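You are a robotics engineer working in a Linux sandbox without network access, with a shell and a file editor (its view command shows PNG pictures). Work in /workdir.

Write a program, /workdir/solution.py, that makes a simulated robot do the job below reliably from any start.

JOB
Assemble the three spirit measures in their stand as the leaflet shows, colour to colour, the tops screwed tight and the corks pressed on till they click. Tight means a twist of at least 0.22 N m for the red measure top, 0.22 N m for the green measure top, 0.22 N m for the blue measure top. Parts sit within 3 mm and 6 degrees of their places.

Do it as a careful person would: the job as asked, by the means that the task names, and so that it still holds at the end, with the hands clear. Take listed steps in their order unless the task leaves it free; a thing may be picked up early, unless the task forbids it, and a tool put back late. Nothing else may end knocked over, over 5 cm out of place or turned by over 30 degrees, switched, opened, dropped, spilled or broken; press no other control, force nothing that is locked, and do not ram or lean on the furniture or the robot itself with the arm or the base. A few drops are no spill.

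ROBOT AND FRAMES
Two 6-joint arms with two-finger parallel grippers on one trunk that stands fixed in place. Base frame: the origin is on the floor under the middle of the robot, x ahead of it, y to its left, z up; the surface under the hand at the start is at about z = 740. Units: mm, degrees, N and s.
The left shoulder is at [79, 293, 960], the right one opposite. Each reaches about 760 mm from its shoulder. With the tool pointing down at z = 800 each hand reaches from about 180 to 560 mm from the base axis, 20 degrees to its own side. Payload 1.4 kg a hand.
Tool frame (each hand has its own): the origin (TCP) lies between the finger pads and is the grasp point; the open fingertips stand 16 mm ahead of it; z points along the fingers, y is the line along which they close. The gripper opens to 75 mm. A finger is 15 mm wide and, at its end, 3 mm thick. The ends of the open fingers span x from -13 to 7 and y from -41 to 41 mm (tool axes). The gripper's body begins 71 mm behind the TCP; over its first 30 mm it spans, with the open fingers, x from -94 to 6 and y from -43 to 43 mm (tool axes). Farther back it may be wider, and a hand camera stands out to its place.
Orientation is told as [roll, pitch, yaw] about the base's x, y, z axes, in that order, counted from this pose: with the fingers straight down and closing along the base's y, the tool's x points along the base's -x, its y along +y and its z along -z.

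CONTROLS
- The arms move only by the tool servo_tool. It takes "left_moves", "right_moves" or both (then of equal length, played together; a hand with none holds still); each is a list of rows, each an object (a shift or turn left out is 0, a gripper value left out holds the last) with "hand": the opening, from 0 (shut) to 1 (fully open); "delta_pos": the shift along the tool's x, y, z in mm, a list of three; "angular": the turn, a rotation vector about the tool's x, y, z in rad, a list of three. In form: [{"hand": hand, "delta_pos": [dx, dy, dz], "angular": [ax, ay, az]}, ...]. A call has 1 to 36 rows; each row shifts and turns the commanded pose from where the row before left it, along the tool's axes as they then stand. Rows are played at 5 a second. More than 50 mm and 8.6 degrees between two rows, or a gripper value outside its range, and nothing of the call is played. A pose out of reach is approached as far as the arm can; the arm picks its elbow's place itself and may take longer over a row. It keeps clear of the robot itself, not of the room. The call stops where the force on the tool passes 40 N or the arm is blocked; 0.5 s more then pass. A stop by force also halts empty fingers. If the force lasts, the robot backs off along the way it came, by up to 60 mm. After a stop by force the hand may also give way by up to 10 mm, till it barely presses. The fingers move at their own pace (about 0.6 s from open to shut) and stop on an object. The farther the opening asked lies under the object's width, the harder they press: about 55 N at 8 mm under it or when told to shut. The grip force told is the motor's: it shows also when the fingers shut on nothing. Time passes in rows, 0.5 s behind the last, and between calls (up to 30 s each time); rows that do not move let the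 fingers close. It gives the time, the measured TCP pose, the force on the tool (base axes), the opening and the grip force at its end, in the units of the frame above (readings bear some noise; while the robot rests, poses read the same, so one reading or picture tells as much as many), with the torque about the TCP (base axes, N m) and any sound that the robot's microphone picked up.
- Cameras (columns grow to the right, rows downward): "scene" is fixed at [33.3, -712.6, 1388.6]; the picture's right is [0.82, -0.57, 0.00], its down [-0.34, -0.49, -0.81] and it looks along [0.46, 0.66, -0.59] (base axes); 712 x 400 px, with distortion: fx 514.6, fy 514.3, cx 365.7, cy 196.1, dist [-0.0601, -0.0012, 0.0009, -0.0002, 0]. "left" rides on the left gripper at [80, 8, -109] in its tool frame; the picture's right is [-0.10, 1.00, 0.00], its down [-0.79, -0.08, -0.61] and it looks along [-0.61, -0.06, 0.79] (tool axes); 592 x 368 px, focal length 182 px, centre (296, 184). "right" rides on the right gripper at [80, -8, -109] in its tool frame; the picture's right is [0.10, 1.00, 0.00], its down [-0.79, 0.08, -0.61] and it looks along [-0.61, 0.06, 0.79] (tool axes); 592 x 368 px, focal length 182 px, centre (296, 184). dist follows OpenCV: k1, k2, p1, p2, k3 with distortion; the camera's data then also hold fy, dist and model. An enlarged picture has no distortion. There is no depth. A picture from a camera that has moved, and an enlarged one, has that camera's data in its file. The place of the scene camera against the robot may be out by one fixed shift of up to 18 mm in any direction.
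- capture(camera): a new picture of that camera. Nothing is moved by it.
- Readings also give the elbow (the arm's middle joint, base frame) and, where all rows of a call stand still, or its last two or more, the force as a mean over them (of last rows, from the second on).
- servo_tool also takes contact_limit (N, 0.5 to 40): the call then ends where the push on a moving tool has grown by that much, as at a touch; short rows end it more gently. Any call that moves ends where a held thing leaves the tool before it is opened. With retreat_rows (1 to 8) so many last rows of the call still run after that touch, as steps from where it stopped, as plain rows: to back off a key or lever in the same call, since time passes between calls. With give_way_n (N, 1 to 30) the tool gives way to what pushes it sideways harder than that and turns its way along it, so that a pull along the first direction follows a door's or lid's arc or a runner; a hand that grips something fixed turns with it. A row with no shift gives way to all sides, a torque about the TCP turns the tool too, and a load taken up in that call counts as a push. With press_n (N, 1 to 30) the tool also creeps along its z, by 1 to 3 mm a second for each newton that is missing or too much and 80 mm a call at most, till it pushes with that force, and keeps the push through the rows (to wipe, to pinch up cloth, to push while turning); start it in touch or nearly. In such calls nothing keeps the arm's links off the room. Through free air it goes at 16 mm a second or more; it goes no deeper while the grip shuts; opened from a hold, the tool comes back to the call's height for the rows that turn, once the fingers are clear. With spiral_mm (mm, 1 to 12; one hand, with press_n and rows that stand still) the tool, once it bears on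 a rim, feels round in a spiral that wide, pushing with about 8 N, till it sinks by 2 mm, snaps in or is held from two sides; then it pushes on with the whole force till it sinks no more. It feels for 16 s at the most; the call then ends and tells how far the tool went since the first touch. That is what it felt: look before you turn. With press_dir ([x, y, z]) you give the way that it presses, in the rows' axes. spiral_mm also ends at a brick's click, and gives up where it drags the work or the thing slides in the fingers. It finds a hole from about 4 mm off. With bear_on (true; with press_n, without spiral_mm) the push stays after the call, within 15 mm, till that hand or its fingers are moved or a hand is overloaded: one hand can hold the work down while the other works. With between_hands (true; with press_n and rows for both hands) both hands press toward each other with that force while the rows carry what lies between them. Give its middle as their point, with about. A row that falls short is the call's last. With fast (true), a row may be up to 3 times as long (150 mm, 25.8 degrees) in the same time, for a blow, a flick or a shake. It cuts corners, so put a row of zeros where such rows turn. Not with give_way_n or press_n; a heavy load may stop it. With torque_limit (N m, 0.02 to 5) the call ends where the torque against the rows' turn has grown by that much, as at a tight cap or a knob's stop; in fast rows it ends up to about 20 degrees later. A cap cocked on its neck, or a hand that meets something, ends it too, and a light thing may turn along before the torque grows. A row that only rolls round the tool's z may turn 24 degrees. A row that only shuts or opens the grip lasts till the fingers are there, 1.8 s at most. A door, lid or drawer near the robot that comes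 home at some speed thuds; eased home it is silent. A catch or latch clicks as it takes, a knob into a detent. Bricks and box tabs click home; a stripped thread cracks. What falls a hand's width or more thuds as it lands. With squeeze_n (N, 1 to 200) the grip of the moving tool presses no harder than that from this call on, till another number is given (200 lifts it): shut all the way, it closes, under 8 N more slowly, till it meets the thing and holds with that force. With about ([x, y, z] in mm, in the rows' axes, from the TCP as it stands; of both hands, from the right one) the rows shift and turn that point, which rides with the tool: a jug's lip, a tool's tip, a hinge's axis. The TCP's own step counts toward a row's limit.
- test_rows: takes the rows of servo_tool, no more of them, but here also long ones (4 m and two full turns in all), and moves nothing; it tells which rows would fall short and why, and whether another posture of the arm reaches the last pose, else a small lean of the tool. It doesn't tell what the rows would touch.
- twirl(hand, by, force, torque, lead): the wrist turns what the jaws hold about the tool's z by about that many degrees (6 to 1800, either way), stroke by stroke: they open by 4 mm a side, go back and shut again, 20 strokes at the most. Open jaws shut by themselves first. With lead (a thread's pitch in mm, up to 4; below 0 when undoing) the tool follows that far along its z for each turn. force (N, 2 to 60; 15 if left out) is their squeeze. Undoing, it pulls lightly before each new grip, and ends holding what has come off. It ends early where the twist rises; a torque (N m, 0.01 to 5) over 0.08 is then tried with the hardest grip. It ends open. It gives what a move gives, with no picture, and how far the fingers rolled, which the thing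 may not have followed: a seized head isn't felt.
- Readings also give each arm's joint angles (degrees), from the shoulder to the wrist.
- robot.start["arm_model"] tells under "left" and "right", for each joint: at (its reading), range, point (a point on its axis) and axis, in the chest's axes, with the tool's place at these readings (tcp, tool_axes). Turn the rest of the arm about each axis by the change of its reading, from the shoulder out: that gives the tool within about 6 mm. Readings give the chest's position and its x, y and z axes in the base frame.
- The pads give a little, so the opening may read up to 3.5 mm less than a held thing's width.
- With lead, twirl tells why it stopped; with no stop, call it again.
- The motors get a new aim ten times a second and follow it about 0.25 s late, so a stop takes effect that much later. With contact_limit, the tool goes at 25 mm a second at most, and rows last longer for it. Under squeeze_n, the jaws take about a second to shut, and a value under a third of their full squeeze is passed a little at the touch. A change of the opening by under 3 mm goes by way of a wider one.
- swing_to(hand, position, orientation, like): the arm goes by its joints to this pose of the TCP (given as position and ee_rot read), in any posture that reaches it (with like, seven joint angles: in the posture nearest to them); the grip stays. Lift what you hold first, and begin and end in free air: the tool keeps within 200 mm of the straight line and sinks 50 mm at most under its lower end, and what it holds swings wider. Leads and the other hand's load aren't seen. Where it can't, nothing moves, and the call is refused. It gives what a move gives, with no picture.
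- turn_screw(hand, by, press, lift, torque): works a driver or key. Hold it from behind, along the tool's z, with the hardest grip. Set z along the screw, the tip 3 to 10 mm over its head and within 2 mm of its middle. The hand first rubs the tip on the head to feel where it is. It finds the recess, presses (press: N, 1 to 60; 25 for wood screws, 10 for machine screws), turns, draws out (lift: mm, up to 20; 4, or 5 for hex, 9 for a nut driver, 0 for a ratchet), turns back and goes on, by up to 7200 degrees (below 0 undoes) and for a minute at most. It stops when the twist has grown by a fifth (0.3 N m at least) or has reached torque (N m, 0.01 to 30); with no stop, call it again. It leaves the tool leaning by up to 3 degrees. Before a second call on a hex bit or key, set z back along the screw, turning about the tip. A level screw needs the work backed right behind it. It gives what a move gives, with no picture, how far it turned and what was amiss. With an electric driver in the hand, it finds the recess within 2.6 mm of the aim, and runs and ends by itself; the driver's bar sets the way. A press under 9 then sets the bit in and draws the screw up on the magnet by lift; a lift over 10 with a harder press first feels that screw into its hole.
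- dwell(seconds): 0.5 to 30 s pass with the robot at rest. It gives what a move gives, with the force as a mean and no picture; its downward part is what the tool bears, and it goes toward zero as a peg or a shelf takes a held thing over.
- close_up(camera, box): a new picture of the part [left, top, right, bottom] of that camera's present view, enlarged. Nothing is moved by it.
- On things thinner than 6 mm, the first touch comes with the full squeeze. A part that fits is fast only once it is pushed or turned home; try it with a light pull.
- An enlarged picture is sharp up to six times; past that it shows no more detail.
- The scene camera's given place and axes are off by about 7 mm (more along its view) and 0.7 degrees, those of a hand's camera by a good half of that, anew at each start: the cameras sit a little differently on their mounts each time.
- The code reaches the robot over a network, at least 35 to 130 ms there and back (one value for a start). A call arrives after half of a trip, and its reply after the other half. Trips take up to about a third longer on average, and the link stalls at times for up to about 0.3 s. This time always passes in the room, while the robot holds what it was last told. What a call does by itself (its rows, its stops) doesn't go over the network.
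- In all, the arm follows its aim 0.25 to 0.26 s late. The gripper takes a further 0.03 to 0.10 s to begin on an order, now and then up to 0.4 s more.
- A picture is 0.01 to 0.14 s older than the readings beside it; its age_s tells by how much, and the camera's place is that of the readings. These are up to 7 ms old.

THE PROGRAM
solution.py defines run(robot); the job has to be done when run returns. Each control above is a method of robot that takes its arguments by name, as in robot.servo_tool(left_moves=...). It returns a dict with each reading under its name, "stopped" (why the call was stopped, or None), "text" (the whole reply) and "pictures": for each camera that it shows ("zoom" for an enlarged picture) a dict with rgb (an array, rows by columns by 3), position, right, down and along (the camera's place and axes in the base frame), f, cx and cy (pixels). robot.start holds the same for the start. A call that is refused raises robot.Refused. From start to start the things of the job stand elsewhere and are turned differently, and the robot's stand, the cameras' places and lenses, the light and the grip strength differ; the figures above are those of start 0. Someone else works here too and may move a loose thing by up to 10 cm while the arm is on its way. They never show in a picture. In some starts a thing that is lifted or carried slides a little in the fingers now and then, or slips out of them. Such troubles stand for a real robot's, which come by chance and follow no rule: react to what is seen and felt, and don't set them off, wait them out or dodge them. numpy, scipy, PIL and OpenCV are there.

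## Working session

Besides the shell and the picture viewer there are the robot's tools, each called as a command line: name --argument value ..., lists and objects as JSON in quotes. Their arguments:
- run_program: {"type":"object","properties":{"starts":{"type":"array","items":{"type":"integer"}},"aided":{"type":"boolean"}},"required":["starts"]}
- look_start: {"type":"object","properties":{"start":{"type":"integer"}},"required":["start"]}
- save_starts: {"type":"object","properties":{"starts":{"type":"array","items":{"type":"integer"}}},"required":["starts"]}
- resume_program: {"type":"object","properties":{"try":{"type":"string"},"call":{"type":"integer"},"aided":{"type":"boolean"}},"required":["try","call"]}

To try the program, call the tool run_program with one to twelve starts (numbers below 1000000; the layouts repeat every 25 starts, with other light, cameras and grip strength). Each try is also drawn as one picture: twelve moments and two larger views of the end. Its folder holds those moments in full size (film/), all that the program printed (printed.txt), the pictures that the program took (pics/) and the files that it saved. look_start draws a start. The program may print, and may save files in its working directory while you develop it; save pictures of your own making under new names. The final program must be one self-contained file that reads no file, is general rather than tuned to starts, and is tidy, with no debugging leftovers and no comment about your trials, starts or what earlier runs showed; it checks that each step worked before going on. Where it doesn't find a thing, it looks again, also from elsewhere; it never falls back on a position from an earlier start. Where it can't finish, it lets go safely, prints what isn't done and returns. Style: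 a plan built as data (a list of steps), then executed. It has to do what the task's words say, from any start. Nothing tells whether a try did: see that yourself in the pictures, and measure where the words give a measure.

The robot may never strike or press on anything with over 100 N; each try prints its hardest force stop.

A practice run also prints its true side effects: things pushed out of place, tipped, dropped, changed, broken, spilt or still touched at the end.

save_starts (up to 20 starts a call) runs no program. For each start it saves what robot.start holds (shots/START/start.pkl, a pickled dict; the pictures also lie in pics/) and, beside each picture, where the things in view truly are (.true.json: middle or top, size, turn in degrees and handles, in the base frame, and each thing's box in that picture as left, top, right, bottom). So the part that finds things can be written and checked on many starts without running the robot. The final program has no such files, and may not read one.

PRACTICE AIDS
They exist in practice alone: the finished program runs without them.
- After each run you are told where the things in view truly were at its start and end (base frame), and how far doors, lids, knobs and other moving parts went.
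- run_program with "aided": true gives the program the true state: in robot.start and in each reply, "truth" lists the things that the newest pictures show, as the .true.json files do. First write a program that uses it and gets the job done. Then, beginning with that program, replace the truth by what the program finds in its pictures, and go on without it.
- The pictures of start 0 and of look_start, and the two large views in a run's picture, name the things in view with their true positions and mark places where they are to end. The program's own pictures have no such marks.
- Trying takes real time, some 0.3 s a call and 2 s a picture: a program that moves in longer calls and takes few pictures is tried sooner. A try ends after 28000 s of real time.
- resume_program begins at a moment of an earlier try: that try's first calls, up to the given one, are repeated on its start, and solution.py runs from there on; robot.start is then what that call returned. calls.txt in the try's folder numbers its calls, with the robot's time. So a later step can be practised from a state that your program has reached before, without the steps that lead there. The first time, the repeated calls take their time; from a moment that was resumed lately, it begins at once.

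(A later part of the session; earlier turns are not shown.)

```bash
cd /workdir; cat dev/d_arm.py dev/e_room.py
```

```text
# ---------------------------------------------------------------- one arm
OPEN = 75.0
PAD = np.array([0.0, 0.0, 8.0])             # the point of the tool that is brought onto a part's axis
LAG = np.radians([0.45, 1.0, 1.0, 0.9, 0.78, 0.8])           # friction: how far a joint stays behind its aim
PLAY = np.radians([0.16, 0.08, 0.04, 0.03, 0.13, 0.07])      # backlash between a link and its motor
FLEX = np.radians([0.0, 0.06, -0.15, 0.55, 0.0, 0.0])        # sag of a link for each N m of its own weight
LEAST_STEP = np.radians([0.06, 0.3, 0.35, 0.28, 0.2, 0.2])   # a joint that breaks loose goes this far at least
STEP_DOUBT = np.radians([0.07, 0.18, 0.25, 0.18, 0.12, 0.12])
STIFFNESS = np.array([80.0, 80.0, 80.0, 10.0, 10.0, 10.0])   # N m for each radian between a joint and its aim


def nominal_mount(side):
    s = SIGN[side]
    right, along = unit(np.array([0.0972 * s, 0.9953, 0.0])), np.array([-0.6087, 0.0594 * s, 0.791])
    along = unit(along - right * (along @ right))
    return Pose(np.c_[right, np.cross(along, right), along], [80.0, -8.0 * s, -109.6])


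def weight_torques(side, q):
    """What the arm's own weight puts on each joint, roughly, in N m."""
    points, axes, _, R = chain(side, q)
    links = [(1.2, (points[1] + points[2]) / 2, 2), (1.0, (points[2] + points[3]) / 2, 3), (0.4, points[3], 3),
             (0.4, points[4], 4), (0.7, points[4] + 70 * R[:, 2], 6)]
    torques = np.zeros(6)
    for mass, centre, joints in links:
        torques[:joints] += mass * 9.81e-3 * (np.cross(centre - points, -UP) * axes).sum(1)[:joints]
    return torques


def between(a, b, share):
    return Pose(rotvec(share * rotlog(b.R @ a.R.T)) @ a.R, a.t + share * (b.t - a.t))


def eased(n):
    """Shares of a move of about n rows that begins and ends gently."""
    if n <= 2:
        return np.arange(1, n + 1) / n
    return np.interp(np.arange(1, n + 3), [0, 1, n, n + 2], [0, 0.5 / n, 1 - 0.7 / n, 1])


class Friction:
    """Each joint stays behind its aim by a band; the band's middle and width are learnt from every free move."""

    def __init__(self, side):
        self.side = side
        self.band = np.tile([0.0, 1.0], (6, 1))
        self.doubt = np.tile(np.diag([np.radians(0.3), 0.3]) ** 2, (6, 1, 1))

    def size(self, q):
        return LAG * (1 + [0, 0.075, 0.02, 0, 0, 0] * np.abs(weight_torques(self.side, q)))

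    def lag(self, q, way):
        return self.band[:, 0] + way * self.band[:, 1] * self.size(q)

    def blur(self, degrees):
        self.doubt[:, 0, 0] += (LAG * degrees) ** 2

    def learn(self, q, aim, way):
        nearly_straight = ik(self.side, *fk(self.side, aim))[1] < 25
        noise = 1.3 * STEP_DOUBT * (1 + 2 * nearly_straight * np.array([0, 1, 1, 1, 0, 0]))
        surprise = np.clip(aim - q - self.lag(q, way), -LAG, LAG)
        self.blur(0.06)
        self.doubt[:, 1, 1] += 0.015 ** 2
        for j in np.flatnonzero(way):
            slope = np.array([1.0, way[j] * self.size(q)[j]])
            gain = self.doubt[j] @ slope / (slope @ self.doubt[j] @ slope + noise[j] ** 2)
            self.band[j] += gain * surprise[j]
            self.doubt[j] -= np.outer(gain, slope @ self.doubt[j])


class Arm:
    """An arm with its calibration. Moves are planned joint by joint, so that friction can be made up for."""

    def __init__(self, robot, side):
        self.robot, self.side = robot, side
        self.offset, self.mount, self.friction = np.zeros(6), nominal_mount(side), Friction(side)
        self.hand, self.heard = 1.0, []
        self.held, self.grasp, self.width = None, None, 0.0      # the part in the fingers, its pose in the tool's frame
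        self.links = read_joints(side, robot.start)
        self.take(robot.start)
        self.aim, self.adrift = self.q.copy(), True

    def take(self, reply):
        self.reply = reply
        self.q = read_joints(self.side, reply)
        self.links = np.clip(self.links, self.q - PLAY, self.q + PLAY)
        self.gap = reply[self.side + '_finger_gap']
        self.heard += [reply['heard']] if reply.get('heard') else []
        if reply.get('heard'): P('HEARD', reply['heard'], reply['clock']) #D

    def sag(self, q):
        return FLEX * weight_torques(self.side, q)

    def bent(self):
        """The links' angles, but for the joints' zero errors."""
        return self.links + self.sag(self.q)

    def tool(self):
        p, R = fk(self.side, self.bent() + self.offset)
        return Pose(R, p)

    def camera(self):
        return self.tool() * self.mount

    def joints(self, pose):
        q = ik(self.side, pose.t, pose.R)[0] - self.offset
        return q - self.sag(q)

    def pose_at(self, q):
        p, R = fk(self.side, q + self.sag(q) + self.offset)
        return Pose(R, p)

    def reaches(self, R, t, slack=5.0):
        return ik(self.side, t, R)[1] > slack

    def balls(self, gap=None):
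        """The hand and what it holds, as balls in the tool's frame."""
        balls = hand_points(self.side, self.gap if gap is None else gap)
        if self.held:
            own = self.held.balls()
            balls = np.vstack([balls, np.c_[self.grasp(own[:, :3]), own[:, 3]]])
        return balls

    def grips(self, width):
        return max(width - 6, 2.5) < self.gap < width + 3

    def twist(self):
        """The torque against a clockwise turn about the upright, with the joints' friction in it."""
        return self.reply[self.side + '_wrist_torque'][2]

    def play(self, aims, hands=None, **options):
        """Sends joint aims as rows. Returns why the robot stopped, or None."""
        rows, last = [], Pose(*fk(self.side, self.aim)[::-1])
        for aim, hand in zip(aims, hands or itertools.repeat(self.hand)):
            first, goal = last, Pose(*fk(self.side, aim)[::-1])
            pieces = int(max(np.linalg.norm(goal.t - last.t) / 48, np.linalg.norm(rotlog(last.R.T @ goal.R)) / 0.145)) + 1
            for i in range(pieces):
                pose = between(first, goal, (i + 1) / pieces)
                step = last.inv() * pose
                rows.append({'delta_pos': step.t.tolist(), 'angular': rotlog(step.R).tolist(), 'hand': hand})
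                last = pose
        for i in range(0, len(rows), 36):
            self.take(self.robot.servo_tool(**{self.side + '_moves': rows[i:i + 36]}, **options))
            if self.reply['stopped']:
                P('STOPPED', self.reply['stopped'], self.reply[self.side + '_contact_force']) #D
                self.aim, self.adrift = self.q.copy(), True
                self.friction.blur(0.6)
                return self.reply['stopped']
        self.aim = np.array(aims[-1])
        return None

    def strain(self, q, point, push):
        """How far the aims must lead for a downward push (N) on a point of the tool."""
        return -1e-3 * push * jacobian(self.side, q + self.offset, self.pose_at(q)(point))[2] / STIFFNESS

    def follow(self, path, rest=3, free=True, **options):
        """Takes the links along a path, each aim leading by the joint's friction and backlash."""
        path = np.vstack([self.links, path])
        ways, way = np.zeros_like(path), np.zeros(6)
        for k in range(len(path) - 1, 0, -1):
            change = path[k] - path[k - 1]
            way = np.where(np.abs(change) > 1e-5, np.sign(change), way)
            ways[k] = way
        ways[:, np.ptp(path, axis=0) < 0.4 * LEAST_STEP] = 0
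        ways[0] = 0.8 * ways[1]
        aims = [q + PLAY * way + self.friction.lag(q, way) for q, way in zip(path, ways)]
        run = np.abs(np.where(ways[1:] == ways[-1], np.diff(path, axis=0), 0).sum(0))
        way = np.where(run > np.radians(0.5), ways[-1], 0)
        self.links = np.where(way != 0, path[-1] - way, self.links)
        self.friction.blur(0.25 * np.sqrt(np.abs(path[-1] - path[0]).max()))
        stopped = self.play(aims + aims[-1:] * rest, **options)
        if free and rest and not stopped:
            LOG.append(('lag', self.side, self.q.copy(), self.aim.copy(), way.copy(), run, self.links - path[-1], self.friction.band.copy())) #D
            self.friction.learn(self.q, self.aim, way)
        return stopped

    def line(self, goal, speed=120.0, start=None):
        """Joint path for a straight move of the tool."""
        start = start or self.tool()
        length = max(np.linalg.norm(goal.t - start.t), 250 * np.linalg.norm(rotlog(goal.R @ start.R.T)))
        return [self.joints(between(start, goal, share)) for share in eased(int(5 * length / speed) + 1)]

    def move(self, goal, speed=120.0, **options):
        return self.follow(self.line(goal, speed), **options)

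    def swing(self, aim):
        """Goes by the joints to an aim in free air, which also tells exactly where the aim is."""
        p, R = fk(self.side, aim)
        M = R @ DOWN
        angles = np.degrees([np.arctan2(M[2, 1], M[2, 2]), -np.arcsin(M[2, 0]), np.arctan2(M[1, 0], M[0, 0])])
        try:
            self.take(self.robot.swing_to(hand=self.side, position=p.tolist(), orientation=angles.tolist()))
        except self.robot.Refused as refusal:
            P('SWING refused', refusal) #D
            return
        if self.adrift:
            self.friction.band[:, 0] = 0
        self.friction.blur(0.2)
        self.aim, self.adrift = (self.q.copy(), True) if self.reply['stopped'] else (aim, False)

    def relax(self):
        """Takes the strain off every joint where it stands."""
        return self.play([self.q + self.friction.lag(self.q, 0)] * 2)

    def step(self, change):
        """Moves some links by a little and leaves the others stuck where they are."""
        way = np.sign(change)
        goal = self.links + change + PLAY * way
        aim = goal + self.friction.lag(goal, way)
        loose = np.where(np.abs(change) < 1.3 * LEAST_STEP, 0.4 * LEAST_STEP * way, 0)
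        was = self.links.copy() #D
        if not self.play([aim + loose, aim, aim]):
            self.friction.learn(self.q, self.aim, way)
        LOG.append(('step', self.side, change, self.links - was, aim - self.q, self.friction.band.copy())) #D

    def trim(self, shift, turn, at, slack, slant):
        """A small correction of the point at, made by the few joints that can make it best. False if none would help."""
        weights = np.diag(1 / np.array([slack[0], slack[0], slack[1], *np.radians([slack[2], slack[2], slack[3]])]))
        weights[:2, 2] = -np.asarray(slant) / slack[0]
        J, want = weights @ jacobian(self.side, self.q + self.offset, at), weights @ np.r_[shift, turn]
        best, least = None, want @ want
        for mask in range(1, 64):
            used = [j for j in range(6) if mask >> j & 1]
            change = np.zeros(6)
            A = J[:, used]
            change[used] = np.linalg.solve(A.T @ A + 300 * np.eye(len(used)), A.T @ want)
            change[used] = np.sign(change[used]) * np.maximum(np.abs(change[used]), LEAST_STEP[used])
            cost = ((J @ change - want) ** 2).sum() + 0.25 * ((A * STEP_DOUBT[used]) ** 2).sum()
            if cost < least:
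                best, least = change, cost
        if best is not None:
            self.step(best)
        return best is not None

    def settle(self, goal, at=None, slack=(0.5, 1.0, 0.8, 1.5), tries=4, slant=(0, 0)):
        """Trims the tool to a pose near by, going by the joints' readings.

        slack weighs what is left at the point at: level and upright shift (mm), tilt and turn (degrees).
        """
        at = goal.t if at is None else at
        for _ in range(tries):
            now = self.tool()
            point = now(goal.inv()(at))
            self.trims = getattr(self, 'trims', 0) + 1 #D
            if not self.trim(at - point, rotlog(goal.R @ now.R.T), point, slack, slant):
                break

    def slant(self, point):
        """How far a point goes sideways for each millimetre that the shoulder alone raises it."""
        way = jacobian(self.side, self.q + self.offset, point)[:3, 1]
        return way[:2] / way[2]

    def dip(self, depth, point):
        """Lowers a point by the shoulder alone, so that no other joint slips on the way."""
        angle = -depth / jacobian(self.side, self.q + self.offset, point)[2, 1]
        shares = np.linspace(0, 1, int(abs(depth) / 2.5) + 2)[1:]
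        return self.follow([self.links + np.eye(6)[1] * angle * share for share in shares], 2, False)

    def wait(self, rows):
        return self.play([self.aim] * rows)

    def grip(self, gap, **options):
        """Opens or shuts the fingers where the arm stands."""
        self.hand = float(np.clip(gap / OPEN, 0, 1))
        return self.play([self.aim] * 2, **options)

    def look(self, points=None, margin=3.0):
        """A picture of the hand's camera, enlarged to the given points."""
        wide = View(np.zeros((368, 592, 3), np.uint8), self.camera(), 181.5, 296, 184)
        if points is not None:
            u = wide.project(points)
            lo, hi = np.clip(u.min(0) - margin, 0, wide.size), np.clip(u.max(0) + margin, 0, wide.size)
            half = np.maximum((hi - lo) / 2, wide.size / 12.2)
            middle = np.clip((lo + hi) / 2, half, wide.size - half)
        if points is None or (half / wide.size).max() > 0.42:
            shot = self.robot.capture(camera=self.side)['pictures'][self.side]
        else:
            box = np.rint(np.r_[middle - half, middle + half]).astype(int).tolist()
            shot = self.robot.close_up(camera=self.side, box=box)['pictures']['zoom']
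        return View(shot['rgb'], wide.pose, shot['f'], shot['cx'], shot['cy'], [(hand_shape(self.gap)[1], self.tool())])


# ---------------------------------------------------------------- the room: what is where, and ways through it
TABLE = 740.0
PLINTH = (Pose(t=[0, 0, 700]), np.array([160.0, 440.0, 195.0]))
WORK_AREA = np.array([[190.0, -660.0], [860.0, 660.0]])


class Stuck(Exception):
    """A step could not be done this way."""


def bearing(side, point):
    """The heading from an arm's shoulder to a point, in degrees."""
    d = point - shoulder(side)
    return np.degrees(np.arctan2(d[..., 1], d[..., 0]))


def stacked(poses):
    return np.array([pose.R for pose in poses]), np.array([pose.t for pose in poses])


class Obstacles:
    """Upright cylinders (x, y, radius, top) and boxes (pose, half sizes) on the table."""

    def __init__(self, cylinders, boxes):
        self.cylinders, self.boxes = np.array(cylinders, float).reshape(-1, 4), list(boxes)

    def distance(self, points):
        x, y, z = np.moveaxis(points, -1, 0)
        nearest = np.full(x.shape, 1e3)
        for cx, cy, r, top in self.cylinders:
            out, above = np.hypot(x - cx, y - cy) - r, z - top
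            nearest = np.minimum(nearest, np.where((out > 0) & (above > 0), np.hypot(out, above), np.maximum(out, above)))
        for pose, half in self.boxes:
            d = np.abs((points - pose.t) @ pose.R) - half
            nearest = np.minimum(nearest, np.linalg.norm(np.maximum(d, 0), axis=-1) + np.minimum(d.max(-1), 0))
        return nearest

    def clearance(self, balls, R, t):
        """For each pose the least distance of the balls from the obstacles; bare points may go close to the table."""
        points = np.einsum('nij,kj->nki', R, balls[:, :3]) + t[:, None]
        over_table = points[..., 2] - TABLE + 20 * (balls[:, 3] <= 1) * (points[..., 2] > TABLE - 2)
        return (np.minimum(self.distance(points), over_table) - balls[:, 3]).min(1)


class Room:
    """The stand, the leaflet and the parts, as far as they have been seen."""

    def __init__(self):
        self.stand, self.labels, self.leaflet = None, COLOURS, None
        self.parts = {(kind, colour): Part(kind, colour) for kind in KINDS for colour in COLOURS}
        self.surveyed = False

    def pocket(self, colour):
        return self.stand * Pose(rot(2, np.pi / 2), [0, PITCH * (1 - self.labels.index(colour)), FLOOR])

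    def measure(self, colour):
        return [self.parts[kind, colour] for kind in KINDS]

    def placed(self, without=()):
        return [part for part in self.parts.values() if part.place in ('table', 'stand') and part not in without]

    def leaflet_box(self):
        """The sheet and its prop; till it has been seen, all the room where it might stand."""
        slope = Pose(rot(1, SHEET[2])) * Pose(t=[60, 0, SHEET[1] / 2])
        half = np.array([60, SHEET[0] if self.leaflet else 500, SHEET[1] / 2])
        return (self.leaflet or Pose(t=[660, 0, TABLE])) * slope, half

    def obstacles(self, without=(), finished=False):
        """What is in the way; with finished, as if the three measures were complete."""
        boxes, cylinders = [PLINTH], [(*shoulder(side)[:2], 58, 1010) for side in SIGN]
        if not self.surveyed:
            boxes.append((Pose(t=[600, 0, TABLE]), np.array([400.0, 900.0, 118.0])))
        boxes.append(self.leaflet_box())
        if self.stand:
            boxes.append((self.stand * Pose(t=[-8.4, 0, 0]), np.array([44, 162, FLOOR])))
            boxes.append((self.stand, np.array([21.75, PITCH + 34.8, RIM])))
        for part in self.placed(without):
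            for r, z0, z1 in part.solids():
                ends = part.pose([[0, 0, z] for z in np.linspace(z0, z1, 1 + int((z1 - z0) * (1 - part.pose.axis[2] ** 2) / 8))])
                top = part.pose([[0, 0, z0], [0, 0, z1]])[:, 2].max() + r * np.hypot(*part.pose.axis[:2])
                cylinders += [(x, y, r, top) for x, y, _ in ends]
        for colour in COLOURS if finished else ():
            x, y, z = self.pocket(colour).t + [0, 0, CUP + GLASS[colour] + DISC]
            cylinders += [(x, y, 22, z), (x, y, 14, z + 28)]
        return Obstacles(cylinders, boxes)

    def screens(self, without=()):
        opaque = [(part.shape, part.pose) for part in self.placed(without) if part.kind != 'glass']
        if self.leaflet:
            pose, half = self.leaflet_box()
            opaque.append((Shape(hulls=[box_planes(-half, half)]), pose))
        return opaque + ([(STAND, self.stand)] if self.stand else [])


def raised(arm, pose, level):
    """The pose lifted to a level, and drawn in or leaned as far as the arm's reach asks for."""
    pose = pose.nudged(UP * max(level - pose.t[2], 0))
    inward = unit((shoulder(arm.side) - pose.t) * [1, 1, 0])
    for k in range(14):
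        for lean in (0, 1):
            option = pose.nudged(inward * 10 * k, np.cross(UP, inward) * np.radians(2.0 * k * lean))
            if arm.reaches(option.R, option.t):
                return option
    return None


def route(arm, goal, obstacles):
    """A joint path from where the arm is to a pose, up and over whatever lies between; None if there is none."""
    start, balls = arm.tool(), arm.balls()
    ends = obstacles.clearance(balls, *stacked([start, goal]))
    best, best_margin = None, -4.0
    for level in [0, *np.arange(min(start.t[2], goal.t[2]) + 25, 1080, 25)]:
        a, b = raised(arm, start, level), raised(arm, goal, level)
        if a is None or b is None:
            continue
        qa, qb = arm.joints(a), arm.joints(b)
        n = int(max(np.linalg.norm(b.t - a.t) / 34, np.degrees(np.abs(qb - qa).max()) / 6)) + 1
        across = [qa + (qb - qa) * share for share in eased(n)]
        path = (arm.line(a, 150, start) if a.t[2] > start.t[2] + 1 else []) + across
        path += arm.line(goal, 150, b) if b.t[2] > goal.t[2] + 1 else []
        checked = np.vstack([path, (np.array(path) + np.vstack([arm.joints(start), *path[:-1]])) / 2])
        R, t = stacked([arm.pose_at(q) for q in checked])
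        from_ends = [np.linalg.norm((t - end.t)[:, :2], axis=1) for end in (start, goal)]
        needed = np.minimum(24, np.minimum(*(clear - 2 + 0.3 * far for clear, far in zip(ends, from_ends))))
        margin = (obstacles.clearance(balls, R, t) - needed).min()
        if margin > best_margin and arm.reaches(R, t, 0).all():
            best, best_margin = path, margin
        if best_margin >= 0:
            break
    return best


def vantages(arm, target, obstacles, distances, leans=(2, 14, 27, 40), turns=(0, -25, 25, -50, 50), above=(14, 25)):
    """Tool poses in free air from which the hand's camera shows the target clear of the fingers."""
    poses = []
    for distance, lean, turn, angle in itertools.product(distances, leans, turns, above):
        R = tool_rot(bearing(arm.side, target) + turn, lean)
        ray = R @ arm.mount.R @ [0, -np.sin(np.radians(angle)), np.cos(np.radians(angle))]
        poses.append(Pose(R, target - distance * ray - R @ arm.mount.t))
    R, t = stacked(poses)
    good = np.flatnonzero(arm.reaches(R, t, 10))
    return [poses[i] for i in good[obstacles.clearance(arm.balls(), R[good], t[good]) > 22]]
```

```bash
cd /workdir; cat dev/f_calib.py dev/g_survey.py dev/h_plan.py
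```

```text
# ---------------------------------------------------------------- calibration against the stand
class Calibration:
    """Joint zeros and camera mounts of both arms, and the stand's pose, from sightings of the stand."""

    def __init__(self, arms):
        self.arms, self.sightings, self.seen_mounts = arms, [], {}
        self.x = np.zeros(28)
        self.stand = None

    def unpack(self, x, side):
        own = x[4:16] if side == 'left' else x[16:28]
        mount = nominal_mount(side).nudged(own[6:9], np.radians(own[9:12]))
        return Pose(rot(2, np.radians(x[3])), x[:3] + [550, 0, 740]), np.radians(own[:6]), mount

    def add(self, arm, view, fit):
        floor = np.diag(np.r_[[0.7] * 3, np.radians([0.12] * 3)] ** 2)
        whiten = np.linalg.cholesky(np.linalg.inv(9 * fit.covariance + floor)).T
        self.sightings.append((arm.side, arm.bent(), view.pose.inv() * fit.pose, whiten))
        self.solve()

    def add_fingers(self, arm):
        """Where the hand's camera sees the point between the fingertips tells where the camera sits."""
        tool, tips = arm.tool(), np.array([0.0, 0.0, 10.0])
        view = arm.look(tool(block(10, arm.gap / 2 + 10, -22, 20)))
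        view.screens = []
        fit = locate(view, hand_shape(arm.gap)[0], tool, [7, 7, 7, 0.3, 0.3, 0.3], 14)
        P('fingers', fit.support, fit.pose.t - tool.t) #D
        if fit.support > 0.45:
            self.seen_mounts[arm.side] = view.pose.inv()(fit.pose(tips)), tips
            self.solve()

    def misfits(self, x):
        out = [x[:4] / [300, 500, 5, 15]] + [own / ([2.0] * 6 + [5.0] * 3 + [0.35] * 3) for own in (x[4:16], x[16:28])]
        parts = {side: self.unpack(x, side) for side in self.arms}
        for side, place in self.seen_mounts.items():
            out.append((parts[side][2](place[0]) - place[1]) / 0.3)
        for side, q, seen, whiten in self.sightings:
            stand, offset, mount = parts[side]
            p, R = fk(side, q + offset)
            found = Pose(R, p) * mount * seen
            out.append(whiten @ np.r_[found.t - stand.t, rotlog(found.R @ stand.R.T)])
        return np.concatenate(out)

    def solve(self):
        self.x = least_squares(self.misfits, self.x, loss='soft_l1', f_scale=2.0, max_nfev=25, ftol=1e-4).x
        for side, arm in self.arms.items():
            stand, arm.offset, arm.mount = self.unpack(self.x, side)
        self.stand = stand if self.sightings else None


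def parking(side):
    heading = -45.0 * SIGN[side]
    return Pose(tool_rot(heading, 12), shoulder(side) + rot(2, np.radians(heading)) @ [270, 0, 30])


def see_stand(arm, expected, reach):
    view = arm.look(expected(STAND_BLOCK), 8)
    turned = [expected.nudged(turn=view.pose.axis * np.radians(k)) for k in (0, -2, 2)]
    rough = locate(view, STAND_OUTLINE, expected, [reach] * 3 + [4] * 3, reach, turned)
    return view, refine([view], STAND, rough.pose, expected, [30] * 3 + [6] * 3)


# ---------------------------------------------------------------- finding things on the table
ON_TABLE = (25, 25, 1.5, 0.7, 0.7, 6)      # spread of a thing that rests on the table
CELL = 56.0
LEAST_SUPPORT = {'body': 0.42, 'spool': 0.5, 'glass': 0.36, 'top': 0.45, 'cork': 0.45}


def find_leaflet(view):
    poses = [Pose(rot(2, np.radians(yaw)), [x, y, TABLE + 2])
             for x in range(660, 780, 28) for y in range(-280, 220, 60) for yaw in range(-12, 13, 4)]
    fits = [refine([view], LEAFLET, pose, pose, (25, 25, 1.5, 0.5, 1, 5), (4, 3, 2, 2))
            for _, pose in search(view, LEAFLET, poses, 40, ON_TABLE, 8)]
    fits = [fit for fit in fits if fit.support > 0.4]
    return max(fits, key=lambda fit: fit.support * fit.count).pose if fits else None


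def turn_foot(view, part, pose):
    """The body's pose, turned about its rod till the foot's edges fit."""
    foot = Shape(part.shape.cones, lines=part.shape.lines, hulls=part.shape.hulls, sides=[])
    level = view
    while level.scale(pose.t) > 2.5:
        level = level.halved()
    poses = [pose * Pose(rot(2, angle)) for angle in np.radians(np.arange(-90, 90, 3))]
    scores = []
    for option in poses:
        _, u, normals, _ = level.edges(foot, option, 2.0)
        scores.append((sample(level.field(1.0), u) * doubled(normals)).sum())
    return poses[int(np.argmax(scores))]


def busy_cells(view, area):
    """Middles of the table's cells within the area where the picture shows sharp edges."""
    gx, gy = view.slopes(1.0)
    sharp = np.argwhere((gx ** 2 + gy ** 2).sum(-1)[::2, ::2] > 36)[:, ::-1] * 2
    spots = view.on_level(sharp, TABLE + 15)
    spots = spots[~view.hidden(spots)][:, :2]
    counts = np.ceil((area[1] - area[0]) / CELL).astype(int)
    middles = np.array(list(itertools.product(*(lo + (np.arange(n) + 0.5) * (hi - lo) / n for lo, hi, n in zip(*area, counts)))))
    return [middle for middle in middles if (np.abs(spots - middle) < 0.5 * CELL + 12).all(1).sum() > 10]


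def sightings(view, part, cells, stances):
    """Fits of the part in the cells; stances are its possible poses over a point on the table."""
    shape = part_shape(part.kind, part.shape.colour, foot=False)
    starts = []
    for x, y in cells:
        poses = [stance.nudged([x, y, TABLE]) for stance in stances]
        starts += [pair for pair in search(view, shape, poses, 0.6 * CELL, ON_TABLE, 2) if pair[0] > 0.2]
    fits = []
    for _, pose in sorted(starts, key=lambda pair: -pair[0])[:8]:
        fit = locate(view, shape, pose, ON_TABLE, 4, keep=1)
        if all(np.linalg.norm(fit.pose.t - other.pose.t) > 8 for other in fits):
            fits.append(fit)
    return fits


def seen_colour(view, shape, pose):
    """The colour that the picture shows on the coloured side of the shape's bands."""
    _, u, normals, which = view.edges(shape, pose, 2.0)
    banded = shape.ways[which] != 0
    u, step = u[banded], normals[banded] * max(0.9 * view.scale(pose.t), 1.3)
    change = (np.sqrt(sample(view.rgb, u + step) + 6.0) - np.sqrt(sample(view.rgb, u - step) + 6.0)).sum(0)
    return max(COLOURS, key=lambda colour: change @ TINT[colour]) if len(u) > 3 else None


def coloured_cells(view, cells, colour):
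    spots = view.on_level(np.argwhere(colour_masks(view.rgb)[colour])[:, ::-1], TABLE + 15)[:, :2]
    return [middle for middle in cells if (np.abs(spots - middle) < CELL).all(1).sum() > 6]


def tiles(area):
    """The area cut into pieces that fit a picture, in an order that keeps the way short."""
    area = np.clip(area, *WORK_AREA)
    nx, ny = np.ceil((area[1] - area[0]) / [225, 225]).astype(int)
    xs, ys = np.linspace(area[0, 0], area[1, 0], nx + 1), np.linspace(area[0, 1], area[1, 1], ny + 1)
    pieces = [np.array([[xs[i], ys[j]], [xs[i + 1], ys[j + 1]]]) for i in range(nx) for j in range(ny)[::1 - 2 * (i % 2)]]
    return sorted(pieces, key=lambda piece: piece[:, 1].mean() < 0)


# ---------------------------------------------------------------- choosing grips and places
HEADINGS = np.arange(0.0, 360.0, 7.5)
FITTING_LEANS = (16, 22, 28, 34, 40, 46)
CARRYING_LEANS = (0, 10, 20, 30, 38, 46, 51, 56, 61)
HOVER = 14.0
GOOD_MERIT = 5.0


def turned(degrees):
    return Pose(rot(2, np.radians(degrees)))


class Hold:
    """The tool's pose in a part's frame, and the part's width between the fingers."""

    def __init__(self, pose, width):
        self.pose, self.width = pose, width


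def hold_on(part, lean, high=False):
    """A grip across the part, the fingers leaning from its axis; a high one reaches farther."""
    tips, width = {'body': (part.height - 24 if high else BOSS + 9, 7.7), 'spool': (7.0, 15.0),
                   'glass': (part.height - (16 if high else 22), 40.0),
                   'top': (DISC + 3, 16.0) if high else (3.0, 43.0),
                   'cork': (14.0, 24.6) if high else (8.5, 25.5)}[part.kind]
    R = tool_rot(0, lean)
    return Hold(Pose(R, UP * (tips + 8 * np.cos(np.radians(lean)) + 7 * np.sin(np.radians(lean))) - R @ PAD), width)


def seat(part):
    """Heights of the part's underside in its measure: at home, where it has to find its way in, and clear above."""
    h = GLASS[part.colour]
    tip = h + ROD_OVER
    return {'body': (0, RIM - FLOOR, RIM - FLOOR + HOVER), 'spool': (BOSS, tip, tip + HOVER),
            'glass': (CUP, BOSS, tip + HOVER), 'top': (CUP + h, tip, tip + 2 * HOVER),
            'cork': (CUP + h + DISC, CUP + h + 34, CUP + h + 34 + HOVER)}[part.kind]


def merit(arm, R, t, lift, balls, obstacles, least_slack=4.0):
    """How well the arm can stand at these tool poses and rise from them; below zero it cannot."""
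    q, slack = ik(arm.side, t, R)
    score = 0.6 * np.minimum(np.minimum(slack - least_slack, ik(arm.side, t + UP * lift, R)[1] - 4), 26)
    good = np.flatnonzero(score > 0)
    for height in np.linspace(0, lift, int(lift / 30) + 2):
        clear = obstacles.clearance(balls, R[good], t[good] + UP * height)
        score[good] = np.minimum(score[good], np.minimum(clear - 4, 10 + 0.3 * np.minimum(clear - 14, 18)))
        good = good[score[good] > 0]
    return np.where(score > 0, score * (1 - 0.25 * (q[:, 4] ** 2 + 0.5 * q[:, 5] ** 2) / 3), score)


def grip_merits(arm, pose, holds, lift, obstacles, least_slack=4.0):
    """The merit of each hold (rows) from each heading (columns) on a part at this pose."""
    turns = pose.R @ rot(2, np.radians(HEADINGS))
    return np.array([merit(arm, turns @ hold.pose.R, turns @ hold.pose.t + pose.t, lift,
                           hand_points(arm.side, hold.width + 22), obstacles, least_slack) for hold in holds])


def best_pair(taking, putting, turns):
    """The grip that serves best at both ends if the part is turned by so many headings: merit, row, column, turn."""
    both = np.array([[taking, np.roll(putting, -turn, 1)] for turn in turns])
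    scores = np.where(both.min(1) > 0, 0.7 * both.min(1) + 0.3 * both.mean(1), -1)
    k, row, column = np.unravel_index(np.argmax(scores), scores.shape)
    return scores[k, row, column], row, column, turns[k]


class Move:
    """A part to take, with which arm and hold, and the pose to leave it in on the table (None: in its measure)."""

    def __init__(self, merit, part=None, arm=None, hold=None, target=None):
        self.merit, self.part, self.arm, self.hold, self.target = merit, part, arm, hold, target


class Planner:
    """Works out how a part gets to its measure: with one grip or, failing that, by way of a free spot."""

    def __init__(self, arms, room):
        self.arms, self.room = arms, room

    def beneath(self, part, pose):
        """The part, and the measure that it is in or on at this pose."""
        own = [other for colour in COLOURS if np.linalg.norm((self.room.pocket(colour).t - pose.t)[:2]) < 12
               for other in self.room.measure(colour) if other.place == 'stand']
        return [part] + own

    def rise(self, part, pose):
        """How far the hand must rise from its grip to be clear above the part, and the part above its measure."""
        over_part = pose(part.block())[:, 2].max() - pose(hold_on(part, 0).pose(PAD))[2] + 22
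        pocket = self.room.pocket(part.colour).t
        over_measure = pocket[2] + seat(part)[2] - pose.t[2] if np.linalg.norm((pocket - pose.t)[:2]) < 40 else 0
        return max(over_part, over_measure, 40.0)

    def merits(self, arm, part, pose, holds, **options):
        obstacles = self.room.obstacles(self.beneath(part, pose) + options.pop('without', []), **options)
        return grip_merits(arm, pose, holds, self.rise(part, pose), obstacles)

    def fitting_merits(self, arm, part, holds):
        """The merits at the part's seat; the camera sees best from the stand's front, and not too flatly."""
        home = self.room.pocket(part.colour) * Pose(t=UP * seat(part)[0])
        backs = np.array([home.R @ rot(2, np.radians(HEADINGS)) @ hold.pose.R[:, 0] for hold in holds])
        facing = -unit(backs[..., :2]) @ self.room.stand.R[:2, 0]
        leans = np.degrees(np.arccos([-hold.pose.axis[2] for hold in holds]))[:, None]
        return self.merits(arm, part, home, holds) * np.clip(0.45 + 0.75 * facing, 0.3, 1) * np.minimum(1.34 - 0.012 * leans, 1)

    def fitting_turns(self, part):
        return range(0, len(HEADINGS), len(HEADINGS) // 2 if part.kind == 'body' else 1)

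    def fitting_pose(self, arm):
        """The best pose of the tool with the part that it holds at home; None if there is none."""
        part, hold = arm.held, Hold(arm.grasp.inv(), arm.width)
        merits = self.fitting_merits(arm, part, [hold])[0]
        best = max(self.fitting_turns(part), key=lambda turn: merits[turn])
        home = self.room.pocket(part.colour) * Pose(t=UP * seat(part)[0])
        return home * turned(HEADINGS[best]) * hold.pose if merits[best] > 0 else None

    def direct(self, part):
        holds, best = [hold_on(part, lean) for lean in FITTING_LEANS], Move(-1)
        for arm in self.arms.values():
            score, row, column, _ = best_pair(self.merits(arm, part, part.pose, holds), self.fitting_merits(arm, part, holds),
                                              self.fitting_turns(part))
            if score > best.merit:
                best = Move(score, part, arm, Hold(turned(HEADINGS[column]) * holds[row].pose, holds[row].width))
        return best

    def free_spots(self, part, arms, count=6):
        """Places on the table, well clear of all else, that lie handy for these arms."""
        spots = np.array([(x, y, TABLE) for x in range(280, 500, 20) for y in range(-460, 461, 20)], float)
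        free = self.room.obstacles([part]).distance(spots + 2 * UP) - part.radius
        costs = sum(np.abs(np.linalg.norm((spots - shoulder(arm.side))[:, :2], axis=1) - 400) for arm in arms) / len(arms)
        costs = costs - 3 * np.minimum(free, 80) + 1e3 * (free < 30)
        chosen = []
        for i in np.argsort(costs):
            if costs[i] < 500 and len(chosen) < count and all(np.linalg.norm(spots[i] - spot) > 50 for spot in chosen):
                chosen.append(spots[i])
        return chosen

    def staged(self, part, options=None):
        """The best move to a free spot from which the part can go to its measure.

        options are (arm, holds, merits of taking); all ways to take the part from where it is, if left out.
        """
        carrying = [hold_on(part, lean, high) for high in (False, True) for lean in CARRYING_LEANS if lean > 45 or not high]
        options = options or [(arm, carrying, self.merits(arm, part, part.pose, carrying)) for arm in self.arms.values()]
        holds, best = [hold_on(part, lean) for lean in FITTING_LEANS], Move(-1)
        fitting = {arm: self.fitting_merits(arm, part, holds) for arm in self.arms.values()}
        fitter = max(fitting, key=lambda arm: np.sort(fitting[arm], None)[-12:].sum())
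        for arm, carrying, taking in options:
            for spot in self.free_spots(part, [arm, fitter]) if taking.max() > best.merit else ():
                putting = self.merits(arm, part, Pose(t=spot), carrying)
                retaking = self.merits(fitter, part, Pose(t=spot), holds)
                for turn in range(len(HEADINGS)):
                    first, row, column, _ = best_pair(taking, putting, [turn])
                    if first > best.merit:
                        second = best_pair(np.roll(retaking, -turn, 1), fitting[fitter], self.fitting_turns(part))[0]
                        score = min(first, second) * (0.9 + 0.1 * max(first, second) / 16)
                        if score > best.merit:
                            hold = Hold(turned(HEADINGS[column]) * carrying[row].pose, carrying[row].width)
                            best = Move(score, part, arm, hold, Pose(t=spot) * turned(HEADINGS[turn]))
        return best

    def taking_merit(self, part, **options):
        holds = [hold_on(part, lean, high) for high in (False, True) for lean in CARRYING_LEANS]
        return max(self.merits(arm, part, part.pose, holds, **options).max() for arm in self.arms.values())

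    def next_move(self, part, staged=False):
        """What to take next for this part's sake: the part itself, or a neighbour that is in the way."""
        best = Move(-1) if staged else self.direct(part)
        if best.merit < GOOD_MERIT:
            move = self.staged(part)
            best = move if move.merit > best.merit + 2 * (best.merit > 0.5) else best
        others = [other for other in self.room.placed([part]) if other.place == 'table'] if best.merit < 1 else []
        for other in sorted(others, key=lambda other: np.linalg.norm(other.pose.t - part.pose.t))[:5]:
            if self.taking_merit(part, without=[other]) > max(best.merit, 0) + 1.5:
                move = self.staged(other)
                if move.merit > 0:
                    return move
        if best.merit <= 0:
            raise Stuck(f'the {part} cannot be reached')
        return best

    def screwing(self, top):
        """The arm, hold and two headings for the longest easy stroke on a top."""
        holds, best = [hold_on(top, lean) for lean in (22, 26, 30, 35, 40, 45, 50)], (0,)
        obstacles = self.room.obstacles(self.beneath(top, top.pose))
        for arm in self.arms.values():
            merits = grip_merits(arm, Pose(t=top.pose.t), holds, 40, obstacles, 22)
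            merits *= np.array([1, 1, 1, 0.94, 0.86, 0.76, 0.64])[:, None]
            for steps in (5, 7, 9, 11):
                least = np.min([np.roll(merits, -k, 1) for k in range(steps + 1)], 0)
                row, column = np.unravel_index(np.argmax(least), least.shape)
                if least[row, column] * steps > best[0]:
                    best = least[row, column] * steps, arm, holds[row], HEADINGS[column] + 7.5 * steps, HEADINGS[column]
        if not best[0]:
            raise Stuck(f'there is no room to turn the {top}')
        return best[1:]
```

```bash
cd /workdir; cat dev/i_job.py dev/j_work.py
```

```text
# ---------------------------------------------------------------- looking and moving about
class Crew:
    """Both arms in the room: how they get about, and what they find out by looking."""

    def __init__(self, robot):
        self.robot, self.room = robot, Room()
        self.arms = {side: Arm(robot, side) for side in SIGN}
        self.active = None

    def nearer(self, point):
        return self.arms['left' if point[1] > 0 else 'right']

    def other(self, arm):
        return self.arms['left' if arm.side == 'right' else 'right']

    def go(self, arm, goal, gap=None):
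        """Takes the arm to a pose through free air, the other arm having made way; opens the fingers to gap."""
        if self.active not in (None, arm):
            idle, self.active = self.active, None
            self.go(idle, parking(idle.side))
        self.active = arm
        if gap:
            arm.grip(gap)
        path = route(arm, goal, self.room.obstacles())
        if path is None:
            raise Stuck('there is no free way for the arm')
        stopped = arm.follow(path)
        if stopped:
            raise Stuck(f'the arm was stopped ({stopped})')
        if arm.adrift:
            arm.swing(arm.joints(goal))

    def shift(self, arm, goal, speed, **options):
        """Moves the tool in a straight line."""
        if goal is None or not arm.reaches(goal.R, goal.t, -1):
            raise Stuck('the place is out of reach')
        stopped = arm.move(goal, speed, **options)
        if stopped:
            raise Stuck(f'the arm was stopped ({stopped})')

    def look(self, arm, points, without=(), margin=3.0):
        view = arm.look(points, margin)
        view.screens += self.room.screens(without)
        if arm.held and arm.held not in without and arm.held.kind != 'glass':
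            view.screens.append((arm.held.shape, arm.tool() * arm.grasp))
        return view

    def watch(self, arm, points, distances, shun=(), leans=(2, 14, 27, 40)):
        """Brings the hand's camera to where it shows the points, away from the joint angles to shun."""
        poses = vantages(arm, points.mean(0), self.room.obstacles(), distances, leans, above=(15, 25, 35))
        hand, best, least = hand_shape(arm.gap)[1], None, np.inf
        for pose in [arm.tool()] + poses:
            view = View(np.zeros((368, 592, 3), np.uint8), pose * arm.mount, 181.5, 296, 184, [(hand, pose)])
            unseen = 1 - np.mean(view.inside(view.project(points), 12) & ~view.hidden(points))
            sight, q = points.mean(0) - view.pose.t, arm.joints(pose)
            cost = 12 * unseen + 0.25 * np.abs(q - arm.q).max() + 3 * max(np.linalg.norm(sight) / max(distances) - 1, 0)
            cost += 4 * max(unit(sight)[2] + 0.72, 0) + 3 * max(0.8 - unit(sight) @ view.pose.axis, 0)
            cost += sum(2 * max(1 - np.linalg.norm(view.pose.t - eye) / 160, 0) for eye in shun)
            if cost < least:
                best, least = pose, cost
        if np.linalg.norm(best.t - arm.tool().t) > 1 or self.active is not arm:
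            self.go(arm, best)

    def calibrate(self):
        """Finds the stand, and measures against it how each arm and its camera are really set."""
        calibration = Calibration(self.arms)
        for arm in self.arms.values():
            arm.swing(arm.joints(parking(arm.side)))
        for arm in self.arms.values():
            stand, eyes = calibration.stand, []
            while len(eyes) < 6 and not stand:
                middle = np.array([545.0, 50.0 * SIGN[arm.side] * -1 - 45, TABLE])
                self.watch(arm, middle + block(60, 190, 0, 1), (360, 420), eyes)
                eyes.append(arm.camera().t)
                stand, self.room.labels = find_labels(arm.look(middle + block(90, 300, 0, 1)), TABLE) or (None, None)
            if not stand:
                raise Stuck('the stand was not found')
            poses = vantages(arm, stand.t, self.room.obstacles(), (240, 290, 340, 400), (2, 14, 27, 40, 50))
            angles, visited, good = np.array([arm.joints(pose) for pose in poses]), [], 0
            while len(visited) < 10 and (good < 6 or arm.side not in calibration.seen_mounts):
                apart = [np.linalg.norm(angles - angles[i], axis=1) for i in visited]
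                visited.append(int(np.argmax(np.min(apart, 0) if visited else [pose.t[2] for pose in poses])))
                self.go(arm, poses[visited[-1]])
                if arm.side not in calibration.seen_mounts:
                    calibration.add_fingers(arm)
                view, fit = see_stand(arm, calibration.stand or stand, 22)
                if fit.support > 0.45:
                    calibration.add(arm, view, fit)
                    good += 1
            if good < 3:
                raise Stuck('the stand was not seen clearly')
        self.room.stand = calibration.stand
        P('cal', calibration.x[:4], calibration.x[4:16], calibration.x[16:], arm.reply['clock']) #D
        LOG.append(('cal', [(a, b, c.R, c.t, d) for a, b, c, d in calibration.sightings], calibration.seen_mounts, calibration.x)) #D

    def find_leaflet(self):
        for arm in (self.active, self.other(self.active)):
            points = np.array([760.0, self.room.stand.t[1], TABLE]) + block(60, 240, 0, 250)
            self.watch(arm, points, (430, 500, 560), leans=(40, 52, 64))
            self.room.leaflet = find_leaflet(self.look(arm, points + block(30, 90, 0, 0)))
            P('leaflet', self.room.leaflet and (self.room.leaflet.t, rotlog(self.room.leaflet.R))) #D
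            if self.room.leaflet:
                return

    def vacant(self, pose, part):
        """Whether a part could lie here, given the other things."""
        middle = pose(UP * part.height / 2)
        others = [other for other in self.room.placed([part]) if other.place == 'table']
        return all(np.linalg.norm((other.pose(UP * other.height / 2) - middle)[:2]) > 20 for other in others)

    def scan(self, arm, area, wanted, stances=None):
        """Looks for the wanted parts in an area of the table, and confirms each find in a closer picture."""
        middle, half = area.mean(0), (area[1] - area[0]) / 2
        view = self.look(arm, np.r_[middle, TABLE] + block(*half + 20, 0, 60), wanted)
        cells, found = busy_cells(view, area), []
        for part in {part.shape.colour and part or part.kind: part for part in wanted}.values():
            where = cells if part.kind in ('spool', 'glass') else coloured_cells(view, cells, part.colour)
            for fit in sightings(view, part, where, stances(part) if stances else [Pose()]):
                if fit.support > (0.45 if part.kind == 'spool' else 0.28):
                    found.append((fit.support * fit.count ** 0.4, part, fit.pose))
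        for _, like, pose in sorted(found, key=lambda find: -find[0]):
            part = next((p for p in wanted if p.place == 'unknown' and (p is like or p.kind == like.kind == 'spool')), None)
            if part and self.vacant(pose, part) and seen_colour(view, part.shape, pose) in (part.shape.colour, None):
                close = self.look(arm, pose(part.block()), [part], 5)
                if part.kind == 'body' and pose.axis[2] > 0.9:
                    pose = turn_foot(close, part, pose)
                fit = locate(close, part.shape, pose, ON_TABLE, 6)
                P('  scan', part, fit.pose.t, 'sup %.2f' % fit.support, fit.count, seen_colour(close, part.shape, fit.pose), '%.0f' % np.degrees(rotlog(fit.pose.R)[2])) #D
                if fit.support > LEAST_SUPPORT[part.kind] and seen_colour(close, part.shape, fit.pose) == part.shape.colour:
                    part.pose, part.place = fit.pose, 'table'
                else: LOG.append(('scan', str(part), pack(close), fit.pose.R, fit.pose.t)) #D

    def search(self, parts, area=WORK_AREA, rounds=3, stances=None):
        """Looks over an area for parts whose place is unknown, from other sides with each round."""
        eyes = {}
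        for turn in range(rounds):
            for k, piece in enumerate(tiles(area)):
                wanted = [part for part in parts if part.place == 'unknown']
                if not wanted:
                    return
                middle = np.r_[piece.mean(0), TABLE]
                arm = self.nearer(middle)
                arm = self.other(arm) if turn == 1 and abs(middle[1]) < 150 else arm
                self.watch(arm, middle + block(*(piece[1] - piece[0]) / 2, 0, 40), (330, 400, 470), eyes.get(k, ()))
                eyes.setdefault(k, []).append(arm.camera().t)
                self.scan(arm, piece, wanted, stances)

    def survey(self):
        self.calibrate()
        self.find_leaflet()
        self.search(list(self.room.parts.values()))
        self.room.surveyed = True


# ---------------------------------------------------------------- taking parts up and setting them down
SQUEEZE = {'body': 45.0, 'spool': 35.0, 'glass': 25.0, 'top': 35.0, 'cork': 30.0}
SEEN = 0.33      # the least support of a fit close by


def angle_between(a, b):
    return np.degrees(np.arccos(np.clip(a @ b, -1, 1)))


class Handler(Crew):
    """Finds, takes, carries and sets down single parts."""

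    def __init__(self, robot):
        super().__init__(robot)
        self.planner = Planner(self.arms, self.room)

    def see(self, arm, part, expected, spread, reach, spans=((0, np.inf),)):
        """Fits a part near its expected pose, with one enlarged picture for each stretch of it."""
        views = [self.look(arm, expected(part.block(*span)), [part], 4 + 0.6 * reach) for span in spans]
        fit = locate(views[0], part.shape, expected, spread, reach)
        if part.kind == 'body' and part.place != 'stand' and fit.support > 0.25:
            other = turn_foot(views[0], part, fit.pose)
            if angle_between(other.R[:, 0], fit.pose.R[:, 0]) > 4:
                fit = max(fit, refine(views[:1], part.shape, other, other, spread), key=lambda fit: fit.support)
        if len(views) > 1:
            fit = refine(views, part.shape, fit.pose, expected, spread, (4, 2, 1.5, 1.5))
        P('   see', part, 'sup %.2f' % fit.support, fit.count, fit.pose.t - expected.t, np.degrees(rotlog(fit.pose.R @ expected.R.T))) #D
        LOG.append(('see', part.kind, part.colour, part.place, pack(views[0]), fit.pose.R, fit.pose.t, expected.R, expected.t, arm.gap, arm.tool().R, arm.tool().t, arm.side, arm.bent(), fit.support, arm.reply['clock'])) #D
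        return fit

    def lose(self, part, why):
        """Forgets where a part is, but for the place where it was last."""
        for arm in self.arms.values():
            if arm.held is part:
                arm.held, part.pose = None, arm.tool() * arm.grasp
        part.place = 'unknown'
        raise Stuck(f'the {part} {why}')

    def see_held(self, arm):
        """Checks that the part is still in the fingers, and measures how it sits there. Gives its pose."""
        part, tool = arm.held, arm.tool()
        if arm.gap < 2.5:
            self.lose(part, 'has slipped out of the fingers')
        expected, spans = tool * arm.grasp, [(0, BOSS + 5 if part.kind == 'body' else np.inf)]
        fit = self.see(arm, part, expected, (3, 3, 3, 2, 2, 3), 5, spans)
        if fit.support < 0.45:
            view = self.look(arm, expected(part.block(*spans[0])), [part], 30)
            swung = [expected.nudged(turn=tool.R[:, 1] * np.radians(k), about=tool(PAD)) for k in range(-42, 43, 6)]
            rough = locate(view, part.shape, expected, (12, 12, 12, 4, 4, 4), 20, swung)
            fit = max(fit, self.see(arm, part, rough.pose, (4, 4, 4, 4, 4, 4), 5, spans), key=lambda fit: fit.support)
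        if fit.support < SEEN:
            raise Stuck(f'the {part} is not seen in the fingers')
        arm.grasp = tool.inv() * fit.pose
        return fit.pose

    def find(self, part):
        """Looks for a part round the place where it was last, then on the whole table."""
        if part.pose:
            self.search([part], part.pose.t[:2] + [[-112, -112], [112, 112]], 2)
        self.search([part])
        if part.place == 'unknown':
            raise Stuck(f'the {part} was not found')

    def pick(self, move):
        arm, part = move.arm, move.part
        P('PICK', part, arm.side, 'merit %.1f' % move.merit, part.pose.t, 'lean %.0f' % np.degrees(np.arccos(-move.hold.pose.axis[2])), 'staging' if move.target else '', arm.reply['clock']) #D
        goal, lift = part.pose * move.hold.pose, self.planner.rise(part, part.pose)
        self.go(arm, goal.nudged(UP * lift), move.hold.width + 22)
        for height in (10, 0, 0, 0):
            fit = self.see(arm, part, part.pose, (6, 6, 3, 0.7, 0.7, 5), 12 if height else 5)
            if fit.support < (LEAST_SUPPORT[part.kind] if height else SEEN):
                self.lose(part, 'is not where it was')
            turn = angle_between(fit.pose.R[:, 0], part.pose.R[:, 0])
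            goal, part.pose = goal.nudged(fit.pose.t - part.pose.t), fit.pose
            if turn > 10:
                raise Stuck(f'the {part} has been turned')
            off = np.linalg.norm(goal.t - arm.tool().t)
            P('  off', goal.t - arm.tool().t) #D
            if height or off > 5:
                self.shift(arm, goal.nudged(UP * height), 70)
            elif off > 1.8:
                arm.settle(goal, slack=(1.0, 0.8, 1.0, 2.0), tries=3)
            if not height and off < 3.5:
                break
        arm.grip(0, squeeze_n=SQUEEZE[part.kind])
        arm.wait(4)
        P('  gripped', arm.gap, arm.reply[arm.side + '_grasp_force'], goal.t - arm.tool().t) #D
        if not arm.grips(move.hold.width):
            arm.grip(move.hold.width + 22)
            raise Stuck(f'the fingers missed the {part}')
        grasp = arm.tool().inv() * part.pose
        arm.grasp = grasp.nudged([0, -grasp(move.hold.pose(PAD))[1], 0])
        arm.held, arm.width, part.place = part, move.hold.width, 'hand'
        self.shift(arm, arm.tool().nudged(UP * (lift if lift > 80 else 30)), 60)
        self.see_held(arm)

    def tool_for(self, arm, place, like):
        """The tool's pose that has the held part at this place, a round part turned to keep the tool like the given one."""
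        turn = (place.inv() * like * arm.grasp).R
        angle = np.arctan2(turn[1, 0] - turn[0, 1], turn[0, 0] + turn[1, 1])
        angle = np.round(angle / np.pi) * np.pi if arm.held.kind == 'body' else angle
        return place * Pose(rot(2, angle)) * arm.grasp.inv()

    def let_go(self, arm, place):
        part = arm.held
        part.pose = arm.tool() * arm.grasp
        arm.relax()
        arm.grip(arm.gap + 16)
        arm.wait(2)
        arm.held, part.place = None, place

    def withdraw(self, arm, part):
        """Lifts the hand straight up, clear of a part."""
        self.shift(arm, raised(arm, arm.tool(), arm.tool().t[2] + self.planner.rise(part, part.pose) - 10), 70)

    def set_down(self, arm):
        """Stands the held part on a free spot of the table."""
        part, hold = arm.held, Hold(arm.grasp.inv(), arm.width)
        move = self.planner.staged(part, [(arm, [hold], 20.0 * (HEADINGS == 0)[None])])
        if move.merit <= 0:
            raise Stuck(f'there is no place to set the {part} down')
        P('SET DOWN', part, move.target.t, 'merit %.1f' % move.merit, arm.reply['clock']) #D
        self.go(arm, move.target.nudged(UP * HOVER) * arm.grasp.inv())
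        self.see_held(arm)
        self.shift(arm, move.target.nudged(UP * 4) * arm.grasp.inv(), 30)
        arm.settle(move.target.nudged(UP * 3) * arm.grasp.inv(), move.target.t, (3.0, 1.5, 1.0, 6.0), 3)
        point = (arm.tool() * arm.grasp).t
        arm.dip(point[2] - TABLE + 3, point)
        P('  down', (arm.tool() * arm.grasp).t - move.target.t) #D
        self.let_go(arm, 'table')
        fit = self.see(arm, part, upright(part.pose), (4, 4, 3, 0.7, 0.7, 5), 6)
        if fit.support < SEEN:
            self.lose(part, 'did not stay where it was set down')
        part.pose = fit.pose
        self.withdraw(arm, part)

    def stage(self, move):
        self.pick(move)
        self.set_down(move.arm)

    def make_room(self):
        """Fetches the parts that the growing measures would shut in."""
        parts = list(self.room.parts.values())
        for i, part in enumerate(parts):
            if part.place == 'unknown':
                self.find(part)
            later = self.planner.taking_merit(part, finished=True, without=parts[:i])
            if later < 3 and self.planner.taking_merit(part, without=parts[:i]) > later + 1:
                self.stage(self.planner.next_move(part, staged=True))

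    def fetch(self, part):
        """Gets a part into a hand, held so that it can go into its measure. Gives that arm."""
        for _ in range(6):
            arm = self.active
            if arm.held is part and self.planner.fitting_pose(arm):
                return arm
            if arm.held:
                self.set_down(arm)
            if part.place == 'unknown':
                self.find(part)
            move = self.planner.next_move(part)
            self.stage(move) if move.target else self.pick(move)
        raise Stuck(f'no good grip on the {part} was found')
```

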